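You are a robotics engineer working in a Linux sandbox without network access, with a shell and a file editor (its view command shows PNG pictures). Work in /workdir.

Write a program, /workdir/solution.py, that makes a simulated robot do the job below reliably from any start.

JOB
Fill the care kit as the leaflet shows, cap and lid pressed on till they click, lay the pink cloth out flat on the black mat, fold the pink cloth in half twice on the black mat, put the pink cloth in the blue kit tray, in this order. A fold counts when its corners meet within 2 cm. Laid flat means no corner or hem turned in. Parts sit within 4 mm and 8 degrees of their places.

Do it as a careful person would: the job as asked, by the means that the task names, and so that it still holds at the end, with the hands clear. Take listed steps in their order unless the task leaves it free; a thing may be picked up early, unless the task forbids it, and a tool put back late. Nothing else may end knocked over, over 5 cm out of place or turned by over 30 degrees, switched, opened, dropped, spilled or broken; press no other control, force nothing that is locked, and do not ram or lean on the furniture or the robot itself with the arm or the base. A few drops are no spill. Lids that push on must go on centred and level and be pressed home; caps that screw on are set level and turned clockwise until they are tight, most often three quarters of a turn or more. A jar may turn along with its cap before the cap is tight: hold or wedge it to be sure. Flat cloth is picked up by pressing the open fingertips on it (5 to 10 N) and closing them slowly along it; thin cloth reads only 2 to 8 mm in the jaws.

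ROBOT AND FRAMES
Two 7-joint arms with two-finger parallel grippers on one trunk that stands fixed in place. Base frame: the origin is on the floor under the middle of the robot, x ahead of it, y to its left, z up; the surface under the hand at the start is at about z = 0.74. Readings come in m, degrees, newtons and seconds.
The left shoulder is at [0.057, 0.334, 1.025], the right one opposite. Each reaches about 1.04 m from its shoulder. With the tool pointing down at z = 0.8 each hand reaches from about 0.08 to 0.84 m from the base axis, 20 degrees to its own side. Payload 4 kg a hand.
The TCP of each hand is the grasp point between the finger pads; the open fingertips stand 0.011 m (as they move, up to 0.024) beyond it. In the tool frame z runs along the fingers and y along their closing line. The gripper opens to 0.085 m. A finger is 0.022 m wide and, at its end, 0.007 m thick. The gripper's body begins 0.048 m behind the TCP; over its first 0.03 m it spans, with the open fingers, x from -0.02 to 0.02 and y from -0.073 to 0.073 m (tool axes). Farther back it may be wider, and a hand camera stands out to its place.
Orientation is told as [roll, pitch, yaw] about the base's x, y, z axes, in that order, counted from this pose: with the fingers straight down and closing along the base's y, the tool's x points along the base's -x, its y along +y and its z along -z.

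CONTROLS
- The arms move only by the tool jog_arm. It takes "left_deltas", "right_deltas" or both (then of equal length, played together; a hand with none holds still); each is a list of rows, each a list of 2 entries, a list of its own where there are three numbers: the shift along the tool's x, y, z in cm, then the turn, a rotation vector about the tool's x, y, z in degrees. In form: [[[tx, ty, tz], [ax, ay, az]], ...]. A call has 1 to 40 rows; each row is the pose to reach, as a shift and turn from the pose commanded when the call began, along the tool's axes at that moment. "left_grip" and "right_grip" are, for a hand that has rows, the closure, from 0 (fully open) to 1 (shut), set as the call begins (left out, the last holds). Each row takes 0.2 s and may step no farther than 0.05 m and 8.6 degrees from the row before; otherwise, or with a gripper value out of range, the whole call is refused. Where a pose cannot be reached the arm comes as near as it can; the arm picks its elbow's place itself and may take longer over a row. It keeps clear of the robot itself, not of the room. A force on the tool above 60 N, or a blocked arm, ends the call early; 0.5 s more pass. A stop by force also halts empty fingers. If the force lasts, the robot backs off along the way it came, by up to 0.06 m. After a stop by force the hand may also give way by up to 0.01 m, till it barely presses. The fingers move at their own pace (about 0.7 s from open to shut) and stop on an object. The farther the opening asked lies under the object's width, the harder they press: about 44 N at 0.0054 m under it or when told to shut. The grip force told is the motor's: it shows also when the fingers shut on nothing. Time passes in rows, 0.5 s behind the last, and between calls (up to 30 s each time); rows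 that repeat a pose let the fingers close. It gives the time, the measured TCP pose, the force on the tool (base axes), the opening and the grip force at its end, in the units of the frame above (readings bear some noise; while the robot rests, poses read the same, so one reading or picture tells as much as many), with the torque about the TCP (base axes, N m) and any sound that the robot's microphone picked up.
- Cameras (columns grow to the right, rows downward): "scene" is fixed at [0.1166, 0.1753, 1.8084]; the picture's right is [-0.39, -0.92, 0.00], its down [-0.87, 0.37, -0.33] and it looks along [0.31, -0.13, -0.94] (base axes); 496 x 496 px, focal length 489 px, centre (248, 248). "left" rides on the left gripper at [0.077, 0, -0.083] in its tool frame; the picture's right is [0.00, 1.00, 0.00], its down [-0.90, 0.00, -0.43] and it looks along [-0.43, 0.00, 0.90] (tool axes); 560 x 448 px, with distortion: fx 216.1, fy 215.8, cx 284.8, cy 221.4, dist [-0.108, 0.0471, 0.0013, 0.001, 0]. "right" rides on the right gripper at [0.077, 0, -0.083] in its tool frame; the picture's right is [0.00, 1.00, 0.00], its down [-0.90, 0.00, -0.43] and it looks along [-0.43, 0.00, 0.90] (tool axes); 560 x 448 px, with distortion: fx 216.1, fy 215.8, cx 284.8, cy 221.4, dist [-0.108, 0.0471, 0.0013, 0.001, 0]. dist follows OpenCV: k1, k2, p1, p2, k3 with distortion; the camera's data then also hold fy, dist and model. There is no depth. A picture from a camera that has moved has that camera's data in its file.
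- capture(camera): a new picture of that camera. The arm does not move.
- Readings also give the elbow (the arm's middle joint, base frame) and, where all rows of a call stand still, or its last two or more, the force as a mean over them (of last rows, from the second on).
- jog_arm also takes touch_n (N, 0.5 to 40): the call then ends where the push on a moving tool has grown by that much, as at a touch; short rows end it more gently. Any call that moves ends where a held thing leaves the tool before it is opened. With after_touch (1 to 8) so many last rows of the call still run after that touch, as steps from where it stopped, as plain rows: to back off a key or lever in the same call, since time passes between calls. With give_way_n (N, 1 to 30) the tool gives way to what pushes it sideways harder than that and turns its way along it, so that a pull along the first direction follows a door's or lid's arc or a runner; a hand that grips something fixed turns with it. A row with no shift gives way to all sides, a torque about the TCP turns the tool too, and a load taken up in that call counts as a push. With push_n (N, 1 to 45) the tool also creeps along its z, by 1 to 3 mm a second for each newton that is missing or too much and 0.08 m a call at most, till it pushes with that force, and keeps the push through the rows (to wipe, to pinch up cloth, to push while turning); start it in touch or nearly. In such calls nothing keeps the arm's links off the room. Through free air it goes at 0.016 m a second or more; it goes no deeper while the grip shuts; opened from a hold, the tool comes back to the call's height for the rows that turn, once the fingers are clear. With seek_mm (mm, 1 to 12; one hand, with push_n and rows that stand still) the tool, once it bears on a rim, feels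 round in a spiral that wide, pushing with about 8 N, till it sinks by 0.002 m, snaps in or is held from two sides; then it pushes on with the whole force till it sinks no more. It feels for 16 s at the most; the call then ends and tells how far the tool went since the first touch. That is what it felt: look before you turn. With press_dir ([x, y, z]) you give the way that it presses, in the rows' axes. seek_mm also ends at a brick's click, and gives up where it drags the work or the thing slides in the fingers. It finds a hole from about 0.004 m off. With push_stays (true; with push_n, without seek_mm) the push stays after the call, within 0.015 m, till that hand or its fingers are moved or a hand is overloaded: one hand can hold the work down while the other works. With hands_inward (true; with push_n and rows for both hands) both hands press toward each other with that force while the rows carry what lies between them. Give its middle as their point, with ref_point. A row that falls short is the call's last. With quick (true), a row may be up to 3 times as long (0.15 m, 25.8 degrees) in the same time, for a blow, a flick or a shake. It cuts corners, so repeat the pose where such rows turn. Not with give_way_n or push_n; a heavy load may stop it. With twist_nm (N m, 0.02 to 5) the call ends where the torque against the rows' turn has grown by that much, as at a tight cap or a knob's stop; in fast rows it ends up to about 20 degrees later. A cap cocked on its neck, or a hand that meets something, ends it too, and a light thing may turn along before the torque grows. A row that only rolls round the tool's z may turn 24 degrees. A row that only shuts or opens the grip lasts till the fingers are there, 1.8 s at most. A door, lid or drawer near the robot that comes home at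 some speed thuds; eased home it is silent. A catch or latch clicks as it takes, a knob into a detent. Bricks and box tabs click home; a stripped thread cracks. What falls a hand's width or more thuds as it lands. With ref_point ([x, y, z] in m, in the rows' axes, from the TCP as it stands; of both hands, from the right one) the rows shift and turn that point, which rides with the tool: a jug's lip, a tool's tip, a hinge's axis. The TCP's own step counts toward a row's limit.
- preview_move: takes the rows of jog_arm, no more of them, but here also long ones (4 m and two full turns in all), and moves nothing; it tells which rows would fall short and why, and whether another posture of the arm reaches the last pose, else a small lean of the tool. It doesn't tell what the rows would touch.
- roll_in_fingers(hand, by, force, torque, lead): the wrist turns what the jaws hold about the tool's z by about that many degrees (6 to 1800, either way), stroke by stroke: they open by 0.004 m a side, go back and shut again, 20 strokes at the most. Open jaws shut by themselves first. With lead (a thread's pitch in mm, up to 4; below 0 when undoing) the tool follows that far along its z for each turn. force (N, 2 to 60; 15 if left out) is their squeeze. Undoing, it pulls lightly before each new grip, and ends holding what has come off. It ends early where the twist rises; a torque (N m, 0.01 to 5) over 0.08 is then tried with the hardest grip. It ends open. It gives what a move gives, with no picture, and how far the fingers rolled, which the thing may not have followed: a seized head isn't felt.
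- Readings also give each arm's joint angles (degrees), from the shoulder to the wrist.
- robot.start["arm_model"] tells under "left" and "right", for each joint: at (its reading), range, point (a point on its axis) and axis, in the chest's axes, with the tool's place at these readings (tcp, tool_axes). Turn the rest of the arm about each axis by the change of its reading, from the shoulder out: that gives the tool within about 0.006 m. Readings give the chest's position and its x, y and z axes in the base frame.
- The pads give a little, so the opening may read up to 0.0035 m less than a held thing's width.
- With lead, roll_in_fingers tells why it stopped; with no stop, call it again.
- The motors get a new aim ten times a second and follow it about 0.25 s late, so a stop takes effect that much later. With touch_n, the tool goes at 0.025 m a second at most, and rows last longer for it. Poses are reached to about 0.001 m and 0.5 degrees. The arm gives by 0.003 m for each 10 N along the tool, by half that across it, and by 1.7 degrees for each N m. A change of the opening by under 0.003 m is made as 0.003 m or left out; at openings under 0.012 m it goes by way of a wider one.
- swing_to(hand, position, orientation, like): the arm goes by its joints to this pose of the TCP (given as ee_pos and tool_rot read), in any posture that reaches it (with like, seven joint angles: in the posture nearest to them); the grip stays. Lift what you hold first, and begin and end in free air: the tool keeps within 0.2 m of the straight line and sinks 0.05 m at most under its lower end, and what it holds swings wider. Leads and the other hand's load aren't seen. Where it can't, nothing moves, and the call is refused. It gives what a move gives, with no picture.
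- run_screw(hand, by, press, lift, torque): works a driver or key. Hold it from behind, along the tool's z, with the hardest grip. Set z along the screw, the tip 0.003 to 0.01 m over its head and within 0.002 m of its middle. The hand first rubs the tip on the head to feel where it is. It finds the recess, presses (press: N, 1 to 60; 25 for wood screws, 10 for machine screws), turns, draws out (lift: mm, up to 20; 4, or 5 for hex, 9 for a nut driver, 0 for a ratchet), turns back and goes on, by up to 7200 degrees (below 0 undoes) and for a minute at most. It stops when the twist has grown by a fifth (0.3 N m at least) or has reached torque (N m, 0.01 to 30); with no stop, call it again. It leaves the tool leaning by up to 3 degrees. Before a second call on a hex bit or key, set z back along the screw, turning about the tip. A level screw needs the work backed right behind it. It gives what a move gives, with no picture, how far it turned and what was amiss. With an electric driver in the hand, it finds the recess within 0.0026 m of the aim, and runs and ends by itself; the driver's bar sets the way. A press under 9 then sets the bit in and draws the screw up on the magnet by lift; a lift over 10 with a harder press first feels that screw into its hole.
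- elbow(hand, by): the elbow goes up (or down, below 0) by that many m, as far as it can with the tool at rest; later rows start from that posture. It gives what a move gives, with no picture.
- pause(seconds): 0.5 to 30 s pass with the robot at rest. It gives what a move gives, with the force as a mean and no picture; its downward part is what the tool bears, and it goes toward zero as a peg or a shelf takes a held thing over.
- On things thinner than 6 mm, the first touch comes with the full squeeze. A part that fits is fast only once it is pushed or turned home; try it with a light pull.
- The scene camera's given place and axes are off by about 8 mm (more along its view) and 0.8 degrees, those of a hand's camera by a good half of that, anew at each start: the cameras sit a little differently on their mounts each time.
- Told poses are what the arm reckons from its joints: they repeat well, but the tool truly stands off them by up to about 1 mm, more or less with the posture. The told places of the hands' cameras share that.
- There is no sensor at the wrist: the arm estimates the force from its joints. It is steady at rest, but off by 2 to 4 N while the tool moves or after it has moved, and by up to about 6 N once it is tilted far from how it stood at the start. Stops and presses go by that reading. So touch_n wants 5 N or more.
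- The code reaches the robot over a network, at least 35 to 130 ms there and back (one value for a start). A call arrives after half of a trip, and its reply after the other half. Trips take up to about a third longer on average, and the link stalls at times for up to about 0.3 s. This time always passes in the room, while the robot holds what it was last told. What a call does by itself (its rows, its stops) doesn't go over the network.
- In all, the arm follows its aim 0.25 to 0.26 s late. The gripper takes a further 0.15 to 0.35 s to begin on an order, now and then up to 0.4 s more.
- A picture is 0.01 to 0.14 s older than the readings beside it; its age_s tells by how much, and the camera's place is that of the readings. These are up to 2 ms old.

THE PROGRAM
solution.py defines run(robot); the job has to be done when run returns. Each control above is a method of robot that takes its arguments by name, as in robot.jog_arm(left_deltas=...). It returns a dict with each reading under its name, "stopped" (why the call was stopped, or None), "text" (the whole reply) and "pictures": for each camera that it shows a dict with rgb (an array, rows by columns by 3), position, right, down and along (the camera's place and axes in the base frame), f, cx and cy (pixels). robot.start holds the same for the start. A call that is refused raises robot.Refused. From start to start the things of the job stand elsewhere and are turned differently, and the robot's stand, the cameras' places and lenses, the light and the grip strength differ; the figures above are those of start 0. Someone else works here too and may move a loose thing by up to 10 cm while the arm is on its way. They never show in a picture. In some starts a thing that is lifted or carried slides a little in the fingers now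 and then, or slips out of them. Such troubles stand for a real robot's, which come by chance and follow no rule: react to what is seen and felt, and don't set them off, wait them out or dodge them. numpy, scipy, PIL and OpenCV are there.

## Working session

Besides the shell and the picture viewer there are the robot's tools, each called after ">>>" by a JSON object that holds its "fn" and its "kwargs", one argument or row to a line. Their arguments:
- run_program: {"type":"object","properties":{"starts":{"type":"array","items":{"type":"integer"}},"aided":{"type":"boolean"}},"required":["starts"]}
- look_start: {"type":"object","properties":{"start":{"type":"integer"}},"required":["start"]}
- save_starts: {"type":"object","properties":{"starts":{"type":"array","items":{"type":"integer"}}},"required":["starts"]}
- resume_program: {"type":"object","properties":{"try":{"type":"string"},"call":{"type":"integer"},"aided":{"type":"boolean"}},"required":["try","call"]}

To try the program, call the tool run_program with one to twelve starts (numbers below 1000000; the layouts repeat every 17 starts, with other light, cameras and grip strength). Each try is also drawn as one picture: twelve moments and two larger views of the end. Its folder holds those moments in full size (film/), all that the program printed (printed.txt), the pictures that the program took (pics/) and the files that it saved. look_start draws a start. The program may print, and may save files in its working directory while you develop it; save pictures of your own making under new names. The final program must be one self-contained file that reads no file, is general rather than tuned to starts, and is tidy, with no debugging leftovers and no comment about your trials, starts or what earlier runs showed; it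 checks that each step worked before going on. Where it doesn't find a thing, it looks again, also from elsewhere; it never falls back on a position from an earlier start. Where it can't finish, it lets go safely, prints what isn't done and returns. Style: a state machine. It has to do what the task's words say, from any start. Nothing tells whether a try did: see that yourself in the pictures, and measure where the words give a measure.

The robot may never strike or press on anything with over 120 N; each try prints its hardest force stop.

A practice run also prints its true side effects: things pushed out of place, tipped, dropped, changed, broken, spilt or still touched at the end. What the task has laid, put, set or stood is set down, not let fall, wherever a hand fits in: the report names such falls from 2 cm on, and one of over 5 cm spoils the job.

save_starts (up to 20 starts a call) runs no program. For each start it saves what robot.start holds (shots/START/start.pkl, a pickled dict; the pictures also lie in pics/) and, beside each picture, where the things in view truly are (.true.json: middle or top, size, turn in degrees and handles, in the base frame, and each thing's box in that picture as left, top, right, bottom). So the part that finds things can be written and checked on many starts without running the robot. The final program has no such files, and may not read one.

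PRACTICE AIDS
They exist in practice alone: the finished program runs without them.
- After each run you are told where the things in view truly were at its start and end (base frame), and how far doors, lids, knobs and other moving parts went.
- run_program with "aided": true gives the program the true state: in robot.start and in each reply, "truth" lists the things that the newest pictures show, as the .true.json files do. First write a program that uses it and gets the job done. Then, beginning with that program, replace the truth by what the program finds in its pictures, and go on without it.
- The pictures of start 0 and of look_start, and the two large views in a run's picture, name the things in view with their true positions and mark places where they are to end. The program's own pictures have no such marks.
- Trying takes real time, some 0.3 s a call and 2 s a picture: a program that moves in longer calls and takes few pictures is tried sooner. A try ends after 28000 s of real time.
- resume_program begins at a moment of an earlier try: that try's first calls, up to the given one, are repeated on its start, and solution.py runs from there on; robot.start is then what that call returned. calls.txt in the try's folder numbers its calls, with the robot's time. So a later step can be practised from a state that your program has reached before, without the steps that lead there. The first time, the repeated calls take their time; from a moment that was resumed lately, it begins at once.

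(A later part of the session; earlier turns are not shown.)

View /workdir/v/m.png

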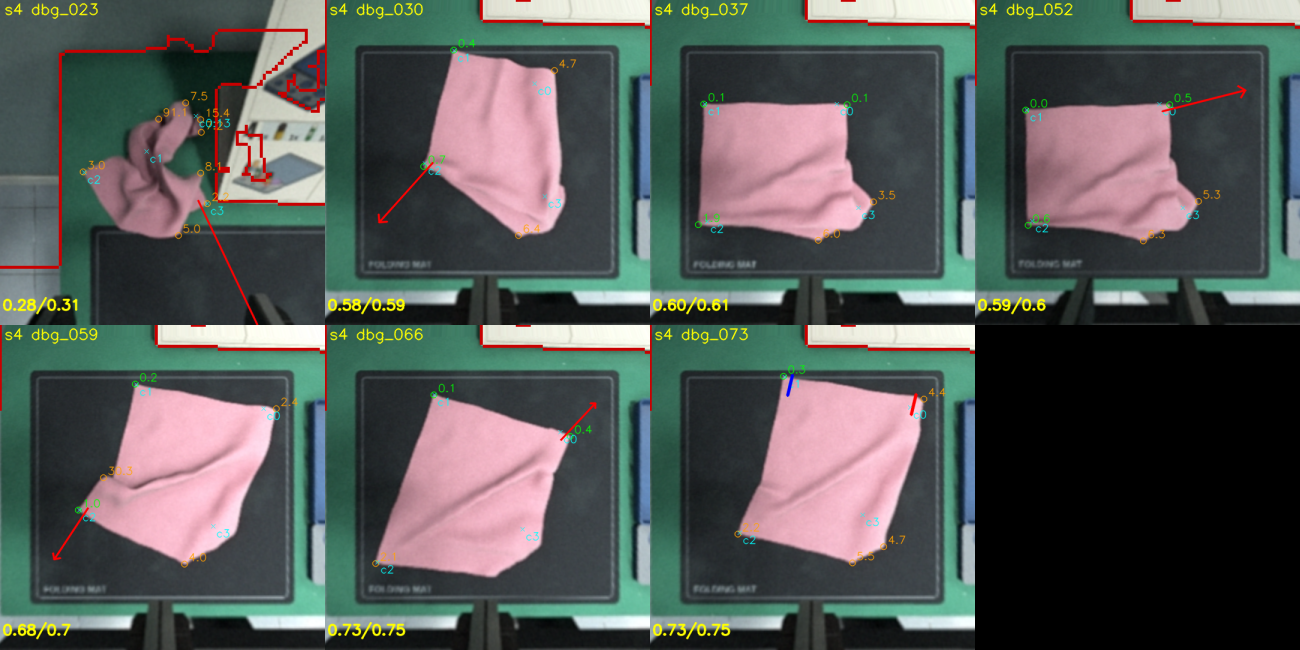

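```bash
cd /workdir; wc -l src/*.py dev/*.py; cat src/00_head.py src/10_hands.py
```

```text
    85 src/00_head.py
   179 src/10_hands.py
   161 src/20_view.py
   182 src/30_kitsee.py
   148 src/40_cloth.py
   238 src/50_job.py
   252 src/60_clothjob.py
    10 src/90_run.py
    25 dev/base3.py
    75 dev/base5.py
    28 dev/base8.py
    26 dev/evalspot.py
    75 dev/exp1.py
    18 dev/exp10.py
    24 dev/exp2.py
   126 dev/exp3.py
    70 dev/exp4.py
   138 dev/exp5.py
    31 dev/exp6.py
    40 dev/exp7.py
    38 dev/exp8.py
    26 dev/exp9.py
    12 dev/inhand.py
    71 dev/lib0.py
   173 dev/lib1.py
     9 dev/look1.py
    17 dev/mm.py
    16 dev/mo.py
    23 dev/mont.py
     9 dev/nokit.py
    24 dev/off.py
    99 dev/spy.py
    89 dev/vis1.py
    10 dev/zoom.py
  2547 total
"""Fills the care kit, then lays the pink cloth flat, folds it twice and puts it in the tray.

The job is a state machine (class Job). Every state looks before it acts and looks again
afterwards; what it sees decides which state comes next. Lengths are in m, angles in degrees.
"""
import itertools
import math
from dataclasses import dataclass, replace

import cv2
import numpy as np
from scipy.ndimage import distance_transform_edt, gaussian_filter1d, map_coordinates
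from scipy.optimize import least_squares
from scipy.spatial.transform import Rotation

TABLE = 0.74
UP = np.array([0.0, 0.0, 1.0])
SHOULDER = {'left': np.array([0.06, 0.33, 1.025]), 'right': np.array([0.06, -0.33, 1.025])}
CAMERA_ON_TOOL = np.array([0.077, 0.0, -0.083])
FULL_OPENING = 0.085


# ---------------------------------------------------------------------------- geometry

def norm(v):
    return np.linalg.norm(v, axis=-1)


def unit(v):
    return v / norm(v)[..., None]


def bearing(v):
    return math.degrees(math.atan2(v[1], v[0]))


def towards(angle):
    return np.array([math.cos(math.radians(angle)), math.sin(math.radians(angle)), 0.0])


def wrap(angle):
    return (angle + 180) % 360 - 180


def at(point, z):
    return np.array([point[0], point[1], z], float)


def spin(angle):
    c, s, _ = towards(angle)
    return np.array([[c, -s, 0], [s, c, 0], [0, 0, 1]])


def ring(count):
    """Level unit vectors all the way round."""
    return np.array([towards(360 * k / count) for k in range(count)])


def grid(half, step):
    """Level offsets that cover a square, row by row."""
    ticks = np.arange(-half, half + step / 2, step)
    return np.stack(np.meshgrid(ticks, ticks, [0.0], indexing='ij'), -1).reshape(-1, 3)


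def square(values):
    """Values that belong to a grid, as an image."""
    return values.reshape(2 * (math.isqrt(len(values)),) + values.shape[1:])


def ramp(value, zero, one):
    """0 at zero, 1 at one, a straight line between them."""
    return np.clip((value - zero) / (one - zero), 0, 1)


@dataclass(frozen=True, eq=False)
class Place:
    """Where a flat thing lies and how it is turned."""
    origin: np.ndarray
    turn: float = 0.0

    def world(self, local):
        return self.origin + np.asarray(local) @ spin(self.turn).T

    def local(self, point):
        return (point - self.origin) @ spin(self.turn)


# ---------------------------------------------------------------------------- hands

SHORT = 'the hand fell short'


class Interrupted(Exception):
    """A move did not get where it should: something was in the way, or left the fingers."""


class GiveUp(Exception):
    """The job cannot be finished."""


def tip_length(opening):
    """How far the fingertips stand beyond the grasp point."""
    return 0.0245 - 0.0135 * (opening / FULL_OPENING) ** 3


def hand_pieces(opening):
    """Points all over each piece of the hand (fingers, body, wrist, camera), in the tool's axes."""
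    gap, tip = opening / 2, tip_length(opening)
    boxes = [((-0.011, 0.011), (gap, gap + 0.008), (-0.016, tip)),
             ((-0.012, 0.012), (gap, gap + 0.018), (-0.026, -0.012)),
             ((-0.020, 0.020), (gap * 0.8, gap + 0.032), (-0.048, -0.026)),
             ((-0.020, 0.020), (0, 0.073), (-0.080, -0.048)),
             ((-0.040, 0.040), (0, 0.060), (-0.200, -0.080)),
             ((0.040, 0.100), (0, 0.030), (-0.120, -0.066))]
    halves = [np.array(list(itertools.product(*(np.linspace(low, high, 2 + int((high - low) / 0.014))
                                                for low, high in box)))) for box in boxes]
    return [half * [1, side, 1] for half in halves for side in (1, -1)]


@dataclass(frozen=True, eq=False)
class Pose:
    """A hand's grasp point. Its camera stands out toward heading and the fingers close across that;
    pitch leans the fingers toward the heading, roll to the left of it."""
    point: np.ndarray
    heading: float = 0.0
    pitch: float = 0.0
    roll: float = 0.0

    @property
    def angles(self):
        return np.array([self.heading, self.pitch, self.roll])

    @property
    def axes(self):
        turn = Rotation.from_euler('xyz', [self.roll, -self.pitch, self.heading], degrees=True)
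        return turn.as_matrix() * [1, -1, -1]

    @property
    def tip(self):
        return self.point + self.axes[:, 2] * tip_length(0)

    def shifted(self, shift):
        return replace(self, point=self.point + shift)

    def at_least(self, z):
        return self.shifted(UP * max(0, z - self.point[2]))

    def holding(self, on_tool, point):
        """The same attitude, with the point on_tool (in the tool's axes) at point."""
        return replace(self, point=point - self.axes @ on_tool)

    def blend(self, other, share):
        return Pose(self.point + (other.point - self.point) * share,
                    *(self.angles + (other.angles - self.angles) * share))


def azimuth(hand, point):
    return bearing(point - SHOULDER[hand])


def reachable(hand, pose):
    wrist = norm(pose.point - 0.31 * pose.axes[:, 2] - SHOULDER[hand])
    return 0.28 < wrist < 0.712 and abs(pose.heading - azimuth(hand, pose.point)) <= 135


LEANS = sorted(itertools.product(range(-60, 61, 3), repeat=2), key=lambda lean: math.hypot(*lean))


def reaching(hand, on_tool, point, heading, pitch=0.0):
    """The pose that has on_tool at point and leans no more than the arm needs."""
    poses = (Pose(point, heading, pitch + p, r).holding(on_tool, point) for p, r in LEANS)
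    return next((pose for pose in poses if reachable(hand, pose)), Pose(point, heading, pitch).holding(on_tool, point))


class Hands:
    """Both arms, moved in base coordinates."""

    def __init__(self, robot):
        self.robot = robot
        self.reading = robot.start
        self.mounts = {hand: np.zeros(6) for hand in SHOULDER}
        self.pose = {hand: self.measured(hand) for hand in SHOULDER}  # as last commanded

    def measured(self, hand):
        point = np.array(self.reading[hand + '_ee_pos'], float)
        roll, pitch, yaw = self.reading[hand + '_tool_rot']
        ahead = azimuth(hand, point)
        return Pose(point, ahead + wrap(yaw + 180 - ahead), pitch, -roll)

    def track(self, hand, aim):
        """Keeps the commanded pose, and lets the readings slowly correct it."""
        now = self.measured(hand)
        close = norm(now.point - aim.point) < 0.002 and norm(now.angles - aim.angles) < 1.2
        self.pose[hand] = aim.blend(now, 0.2) if close else now

    def opening(self, hand):
        return self.reading[hand + '_gripper_width']

    def look(self, hand):
        picture = self.robot.capture(camera=hand)['pictures'][hand]
        return View(picture, self.measured(hand), self.opening(hand), self.mounts[hand])

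    def heard_click(self):
        return any(word in self.reading['text'].partition('heard')[2] for word in ('snap', 'click'))

    def play(self, paths, opening=None, **options):
        """Runs a list of poses for each hand, one a row. Returns why it stopped early, or None."""
        for first in range(0, len(next(iter(paths.values()))), 40):
            call = {}
            for hand, path in paths.items():
                now = self.pose[hand]
                call[hand + '_deltas'] = [[((pose.point - now.point) @ now.axes * 100).tolist(),
                                           Rotation.from_matrix(now.axes.T @ pose.axes).as_rotvec(degrees=True).tolist()]
                                          for pose in path[first:first + 40]]
                if opening is not None:
                    call[hand + '_grip'] = float(np.clip(1 - opening / FULL_OPENING, 0, 1))
            self.reading = self.robot.jog_arm(**call, **options)
            for hand, path in paths.items():
                aim = path[first:first + 40][-1]
                self.track(hand, aim)
                if self.reading['stopped'] or norm(self.pose[hand].point - aim.point) > 0.008 and 'push_n' not in options:
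                    return self.reading['stopped'] or SHORT
        return None

    def paths(self, ways, step):
        """Straight lines through each hand's waypoints, cut into rows that keep the hands in step."""
        ways = {hand: [self.pose[hand]] + (way if isinstance(way, list) else [way]) for hand, way in ways.items()}
        paths = {hand: [] for hand in ways}
        for k in range(1, len(next(iter(ways.values())))):
            rows = max(math.ceil(max(norm(way[k].point - way[k - 1].point) / step,
                                     norm(way[k].angles - way[k - 1].angles) / 7.2, 0.01)) for way in ways.values())
            for hand, way in ways.items():
                paths[hand] += [way[k - 1].blend(way[k], (row + 1) / rows) for row in range(rows)]
        return paths

    def move(self, step=0.04, opening=None, **ways):
        """Moves through free air; a hand is given a pose or a list of them."""
        paths = self.paths(ways, step)
        stopped = self.play({hand: path + path[-1:] for hand, path in paths.items()}, opening)
        if stopped == SHORT:  # after a press the arm's aim lies deeper than its readings
            stopped = self.play(self.paths({hand: path[-1] for hand, path in paths.items()}, step), opening)
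        if stopped:
            raise Interrupted(stopped)

    def feel(self, hand, pose, force=6):
        """Moves slowly toward pose; tells whether the hand met something on the way."""
        return bool(self.play(self.paths({hand: pose}, 0.004), touch_n=force))

    def press(self, hand, force, rows, opening=None, **options):
        """Presses straight down through the rows: a list of poses, or a number of rows to stand still for."""
        now = self.pose[hand]
        path = [now] * rows if isinstance(rows, int) else rows
        return self.play({hand: path}, opening, push_n=force, press_dir=(-UP @ now.axes).tolist(), **options)

    def set_opening(self, opening, *hands):
        self.play({hand: [self.pose[hand]] for hand in hands}, opening)

    def swing(self, hand, pose):
        """Goes to pose by the joints, elbow up and the wrist in the middle of its range."""
        sign, ahead = (1 if hand == 'right' else -1), azimuth(hand, pose.point)
        self.reading = self.robot.swing_to(
            hand=hand, position=pose.point.tolist(), orientation=[-pose.roll, pose.pitch, wrap(pose.heading + 180)],
            like=[sign * ahead, 0, 0, 105, 0, 55, sign * (pose.heading - ahead)])
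        self.track(hand, pose)
```

```bash
cd /workdir; cat src/20_view.py src/40_cloth.py
```

```text
# ---------------------------------------------------------------------------- pictures

TABLE_COLOUR = np.array([77.0, 145.0, 123.0])
COLOURS = ('table', 'tray', 'grey', 'white', 'dark', 'red', 'orange', 'brown', 'yellow', 'green',
           'blue', 'purple')


def sort_colours(rgb):
    """How well each pixel fits each of COLOURS, with the green table as the white balance."""
    red, green, blue = np.moveaxis(rgb, -1, 0)
    table = rgb[(green > 1.4 * red) & (green > 0.98 * blue) & (green > 50)]
    gain = TABLE_COLOUR / np.median(table, 0) if len(table) > 500 else 1.0
    balanced = (cv2.GaussianBlur(rgb, (0, 0), 0.6) * gain / 255).astype(np.float32)
    hue, sat, value = np.moveaxis(cv2.cvtColor(balanced, cv2.COLOR_RGB2HSV), -1, 0)

    def tint(middle, half, least):
        return ramp(np.abs(wrap(hue - middle)), half + 8, half) * ramp(sat, least - 0.12, least)

    pale = ramp(sat, 0.36, 0.24)
    glare = np.maximum(tint(42, 20, 0.2), pale) * ramp(value, 0.55, 0.7)
    return np.stack([
        tint(161, 7, 0.33), tint(217, 10, 0.36), pale * ramp(value, 0.22, 0.32),
        pale * ramp(value, 0.36, 0.52), np.maximum(ramp(value, 0.2, 0.13), pale * ramp(value, 0.5, 0.4)),
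        tint(0, 9, 0.55), np.maximum(tint(33, 14, 0.3) * ramp(value, 0.4, 0.55), glare), tint(27, 15, 0.42),
        tint(60, 12, 0.5), tint(134, 11, 0.5), tint(212, 10, 0.62), tint(270, 15, 0.28)], -1)


class View:
    """A picture by the camera of the hand at pose. mount (a turn and a shift) corrects the camera's place."""

    def __init__(self, picture, pose, opening, mount):
        self.rgb = picture['rgb'].astype(np.float32)
        self.told_origin = pose.point + pose.axes @ CAMERA_ON_TOOL
        self.told_axes = Rotation.from_matrix(
            np.array([picture['right'], picture['down'], picture['along']]).T).as_matrix()
        self.focal = np.array([picture['f'], picture.get('fy', picture['f'])])
        self.centre = np.array([picture['cx'], picture['cy']]) - 0.5
        self.dist = np.array(picture.get('dist', np.zeros(5)), float)
        self.remount(mount)
        self.colours = sort_colours(self.rgb)
        hidden = np.pad(np.zeros(np.subtract(self.rgb.shape[:2], 2), np.uint8), 1, constant_values=1)
        for piece in hand_pieces(opening)[:8]:
            pixels = self.project(pose.point + piece @ pose.axes.T)
            cv2.fillConvexPoly(hidden, cv2.convexHull(pixels.astype(np.int32)), 1)
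        self.free = cv2.dilate(hidden, np.ones((9, 9))) == 0

    def remount(self, mount):
        self.axes = self.told_axes @ Rotation.from_rotvec(mount[:3]).as_matrix()
        self.origin = self.told_origin + self.told_axes @ mount[3:]

    def project(self, points):
        local = (points - self.origin) @ self.axes
        depth = np.maximum(local[..., 2], 1e-3)
        x, y = local[..., 0] / depth, local[..., 1] / depth
        k1, k2, p1, p2, k3 = self.dist
        r2 = np.minimum(x * x + y * y, 6.0)
        gain = 1 + r2 * (k1 + r2 * (k2 + r2 * k3))
        bent = np.stack([x * gain + 2 * p1 * x * y + p2 * (r2 + 2 * x * x),
                         y * gain + 2 * p2 * x * y + p1 * (r2 + 2 * y * y)], -1)
        return bent * self.focal + self.centre

    def pixels(self, points):
        u, v = np.moveaxis(np.rint(self.project(points).clip(-1, 1e4)).astype(int), -1, 0)
        return v.clip(0, self.rgb.shape[0] - 1), u.clip(0, self.rgb.shape[1] - 1)

    def shows(self, points):
        return self.free[self.pixels(points)]

    def sample(self, image, points):
        pixels = np.moveaxis(self.project(points)[..., ::-1], -1, 0)
        return map_coordinates(image, pixels, order=1, mode='nearest')

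    def colour_at(self, points, colour):
        """How well the points fit a colour, given by its name or by one number for each point."""
        return self.colours[(*self.pixels(points), COLOURS.index(colour) if isinstance(colour, str) else colour)]

    def edges(self, image, points, normals, span):
        """For each point: how far along its normal the image rises most steeply, and by how much."""
        step = 0.0002
        offsets = np.arange(-span - 0.002, span + 0.002, step)
        profile = self.sample(image, points[:, None] + offsets[:, None] * normals[:, None])
        slope = gaussian_filter1d(profile, 3.0, axis=1, order=1, mode='nearest')
        peak = slope[:, 10:-10].argmax(1) + 10
        before, top, after = (slope[np.arange(len(points)), peak + k] for k in (-1, 0, 1))
        fine = np.clip(0.5 * (before - after) / np.minimum(before - 2 * top + after, -1e-9), -1, 1)
        clear = (top >= before) & (top >= after) & self.shows(points)
        return offsets[peak] + step * fine, top * clear


def opened(mask, size):
    """The mask without what is thinner than size."""
    return cv2.morphologyEx(mask.astype(np.uint8), cv2.MORPH_OPEN, np.ones((size, size))) > 0


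def largest(mask):
    """The mask's largest connected patch."""
    count, labels, stats, _ = cv2.connectedComponentsWithStats(mask.astype(np.uint8))
    return labels == 1 + stats[1:, cv2.CC_STAT_AREA].argmax() if count > 1 else mask


def spot_rectangle(view, colour, z, least_area):
    """The middle, the sides and the turn of the largest patch of this colour at height z, or None."""
    cells = at(view.origin, z) + grid(0.5, 0.005)
    patch = cells[largest(opened(square(view.shows(cells) & (view.colour_at(cells, colour) > 0.5)), 7)).ravel()]
    return cv2.minAreaRect(patch[:, :2].astype(np.float32)) if len(patch) * 0.005 ** 2 > least_area else None


@dataclass(frozen=True, eq=False)
class Outline:
    """Points on a thing's edges, in its own frame; the normals lead to where shade(rgb) is higher."""
    points: np.ndarray
    normals: np.ndarray
    shade: np.ndarray


def rectangle(low, high, z):
    """Points on a rectangle's sides, clear of its corners, and their outward normals."""
    points, normals = [], []
    for along, across in ((0, 1), (1, 0)):
        for side, sign in ((low, -1), (high, 1)):
            for t in np.linspace(low[along] + 0.015, high[along] - 0.015, 24):
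                points.append(np.eye(3)[along] * t + np.eye(3)[across] * side[across] + UP * z)
                normals.append(np.eye(3)[across] * sign)
    return np.array(points), np.array(normals)


def align(outline, place, views, mount=None):
    """Moves place till the outline lies on the edges in the views; corrects mount too if given.

    Returns the place, the mount and the share of the outline in view that found its edge.
    """
    def placed(x):
        return Place(at(x[:2], place.origin[2]), math.degrees(x[2]))

    def misfits(x):
        moved = placed(x).world(outline.points)
        found = [] if mount is None else [x[3:6] / 0.03, x[6:] / 0.02]
        for view, (keep, pixels, across) in zip(views, seen):
            if mount is not None:
                view.remount(x[3:])
            found.append(((view.project(moved[keep]) - pixels) * across).sum(1))
        return np.concatenate(found)

    x = np.r_[place.origin[:2], math.radians(place.turn), [] if mount is None else mount]
    for span in (0.014, 0.008, 0.004, 0.002, 0.002):
        points, normals = placed(x).world(outline.points), outline.normals @ spin(placed(x).turn).T
        seen = []
        for view in views:
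            offsets, strength = view.edges(view.rgb @ outline.shade, points, normals, span)
            keep = strength > 0.35
            edge = (points + offsets[:, None] * normals)[keep]
            pixels = view.project(edge)
            tangent = unit(view.project(edge + 0.001 * np.cross(UP, normals[keep])) - pixels)
            seen.append((keep, pixels, tangent[:, ::-1] * [1, -1]))
        if sum(keep.sum() for keep, _, _ in seen) < 30:
            return place, mount, 0.0
        x = least_squares(misfits, x, loss='cauchy', f_scale=150 * span, x_scale=0.001).x
    good = (np.abs(misfits(x)) < 0.8).sum() / sum(view.shows(points).sum() for view in views)
    return placed(x), x[3:], good


# ---------------------------------------------------------------------------- the cloth

SIDE = 0.298
MAT_HALF = np.array([0.195, 0.22])
MAT_OUTLINE = Outline(*rectangle(-MAT_HALF, MAT_HALF, 0.0), np.array([-0.5, 1.0, 0.0]))


def spot_mat(view):
    """A rough place of the black mat, or None."""
    black = spot_rectangle(view, 'dark', TABLE, 0.06)
    if black is None or abs(max(black[1]) - 2 * MAT_HALF[1]) > 0.04:
        return None
    middle, sides, turn = black
    return Place(at(middle, TABLE), wrap(2 * (turn + 90 * (sides[0] > sides[1]))) / 2)


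def is_pink(rgb):
    red, green, blue = np.moveaxis(rgb, -1, 0)
    excess = 0.65 * red + 0.35 * blue - green
    return (excess > np.maximum(12, 0.12 * red)) & (blue > 0.85 * green) & (red > 0.97 * blue) & (green > 0.35 * red)


class Room:
    """What the hands must keep clear of at the mat: the filled kit, and all that hides the table behind the mat."""

    STEP = 0.005

    def __init__(self, mat, views, tray, standing):
        self.mat, self.tray, self.standing = mat, tray, standing
        cells = mat.origin + grid(0.6, self.STEP)
        on_mat = self.margin(cells) > -0.005
        free = cells[:, 0] < mat.origin[0] + 0.13
        for view in views:
            free |= view.shows(cells) & ((view.colour_at(cells, 'table') + view.colour_at(cells, 'tray') > 0.4)
                                         | on_mat & (view.colour_at(cells, 'dark') > 0.5)
                                         | is_pink(view.rgb[view.pixels(cells)]))
        self.first, self.gaps = cells[0], distance_transform_edt(~opened(square(~free), 5)) * self.STEP

    def margin(self, points):
        """How far inside the mat's edges the points lie."""
        return (MAT_HALF - np.abs(self.mat.local(points)[..., :2])).min(-1)

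    def gap(self, points):
        """How far the points lie from what stands behind the mat."""
        index = np.rint((points - self.first) / self.STEP).astype(int).clip(0, len(self.gaps) - 1)
        return self.gaps[index[..., 0], index[..., 1]]

    def admits(self, pose, body):
        """Is there room for the hand, given by the points of its body, at pose?"""
        points = pose.point + body @ pose.axes.T
        return self.gap(points).min() > 0.012 and clearance(points, self.tray, self.standing) > 0.008

    def touching(self, hand, point, heading, opening=0.0, level=False, most=54):
        """The pose with the fingertips on point that leans least, or None. If level, both touch."""
        body = np.vstack(hand_pieces(opening))
        for pitch, roll in LEANS:
            if math.hypot(pitch, roll) > most:
                return None
            if roll == 0 or not level and pitch % 9 == roll % 9 == 0:
                pose = fingertips_on(point, heading, pitch, roll, opening)
                if reachable(hand, pose) and reachable(hand, pose.shifted(UP * 0.04)) and self.admits(pose, body):
                    return pose


def fingertips_on(point, heading, pitch, roll, opening):
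    """The pose in which the fingertips' middle is over point and their lowest edge as high as it."""
    pose = Pose(point, heading, pitch, roll)
    edge = np.abs(pose.axes[2, :2]) @ [0.011, opening / 2 + 0.007]
    return pose.holding([0, 0, tip_length(opening)], point + UP * edge)


def line_through(points):
    """A line's middle and direction, and how far the points stray from it."""
    middle = points.mean(0)
    along = np.linalg.svd(points - middle, full_matrices=False)[2][0]
    along *= np.sign(along @ (points[-1] - points[0]))
    return middle, along, np.abs((points - middle) @ np.cross(UP, along)).max()


@dataclass(frozen=True, eq=False)
class Tip:
    """A point where the cloth's outline turns. flaw is near 0 where it looks like a true, flat corner."""
    index: int
    point: np.ndarray
    ahead: np.ndarray  # the outline's direction from here, counterclockwise
    behind: np.ndarray  # and clockwise
    angle: float
    flaw: float


class Shape:
    """The cloth as seen from above. Its outline has a point each mm, counterclockwise."""

    def __init__(self, outline):
        self.outline = outline
        moments = cv2.moments((outline[:, :2] * 1000).astype(np.float32))
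        self.area = moments['m00'] / 1e6
        self.middle = at(np.array([moments['m10'], moments['m01']]) / moments['m00'] / 1000, outline[0, 2])
        behind, ahead = (np.roll(outline, shift, 0) - outline for shift in (14, -14))
        angles = np.degrees(np.arctan2(np.cross(ahead, behind)[:, 2], (ahead * behind).sum(1))) % 360
        self.tips = [self.tip(k) for k in np.flatnonzero(angles < 140)
                     if angles[k] == angles.take(k + np.arange(-12, 13), mode='wrap').min()]

    def stretch(self, index, first, last):
        """The outline's points from first to last mm beyond index."""
        return self.outline.take(index + np.arange(first, last, np.sign(last)), 0, mode='wrap')

    def tip(self, index):
        (middle, ahead, stray), (other, behind, other_stray) = (
            line_through(self.stretch(index, 5 * way, 30 * way)) for way in (1, -1))
        angle = (bearing(behind) - bearing(ahead)) % 360
        apex = middle + ahead * np.linalg.lstsq(np.array([ahead, -behind]).T, other - middle, rcond=None)[0][0]
        blunt = norm(self.stretch(index, -6, 7) - apex).min()
        bowed = max(line_through(self.stretch(index, 5 * way, 70 * way))[2] for way in (1, -1))
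        flaw = (abs(angle - 90) / 10 + max(0, blunt - 0.0015) / 0.001 + max(0, stray - 0.0006, other_stray - 0.0006) / 0.0007
                + min(1.0, max(0, bowed - 0.002) / 0.003))
        return Tip(index, apex if blunt < 0.005 else self.outline[index], ahead, behind, angle, flaw)

    def share_beyond(self, a, b):
        """The share of the area that lies to the right of the line from a to b."""
        right = np.cross(UP, unit(a - b))
        cut = self.outline - np.minimum((self.outline - a) @ right, 0)[:, None] * right
        return cv2.contourArea(cut[:, :2].astype(np.float32)) / self.area


def cloth_shape(view, middle, room, z=TABLE):
    """The shape of the cloth round middle, or None, and whether all of it is in view."""
    cells = at(middle, z) + grid(0.34, 0.001)
    image = square(np.stack([view.sample(view.rgb[..., k], cells) for k in range(3)], -1))
    red, shown = image[..., 0], square(view.shows(cells))
    glaring = (red > 200) & square((room.margin(cells) > 0) & (room.gap(cells) > 0.01))
    mask = largest(opened(shown & (is_pink(cv2.GaussianBlur(image, (0, 0), 1)) | glaring), 7)).astype(np.uint8)
    if mask.sum() < 3000:
        return None, False
    # The edge lies where the red is halfway between the cloth's and the ground's.
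    inside, near = (grow(mask, np.ones((7, 7))) > 0 for grow in (cv2.erode, cv2.dilate))
    high, low = (cv2.GaussianBlur(red * zone, (0, 0), 4) / (cv2.GaussianBlur(np.float32(zone), (0, 0), 4) + 1e-9)
                 for zone in (inside, ~near))
    mask = inside | near & np.where(high > low + 25, red > (high + low) / 2, mask > 0)
    contour = max(cv2.findContours(mask.astype(np.uint8), cv2.RETR_EXTERNAL, cv2.CHAIN_APPROX_NONE)[0], key=len)[:, 0]
    outline = gaussian_filter1d(square(cells)[contour[:, 1], contour[:, 0]], 1.0, axis=0, mode='wrap')
    outline = outline[::int(np.sign(cv2.contourArea(outline[:, :2].astype(np.float32), True)))]
    outline = np.vstack([outline, outline[:1]])
    run = np.r_[0, np.cumsum(norm(np.diff(outline, axis=0)))]
    outline = np.stack([np.interp(np.arange(0, run[-1], 0.001), run, column) for column in outline.T], -1)
    return Shape(outline), bool(np.pad(shown[1:-1, 1:-1], 1)[near].all())
```

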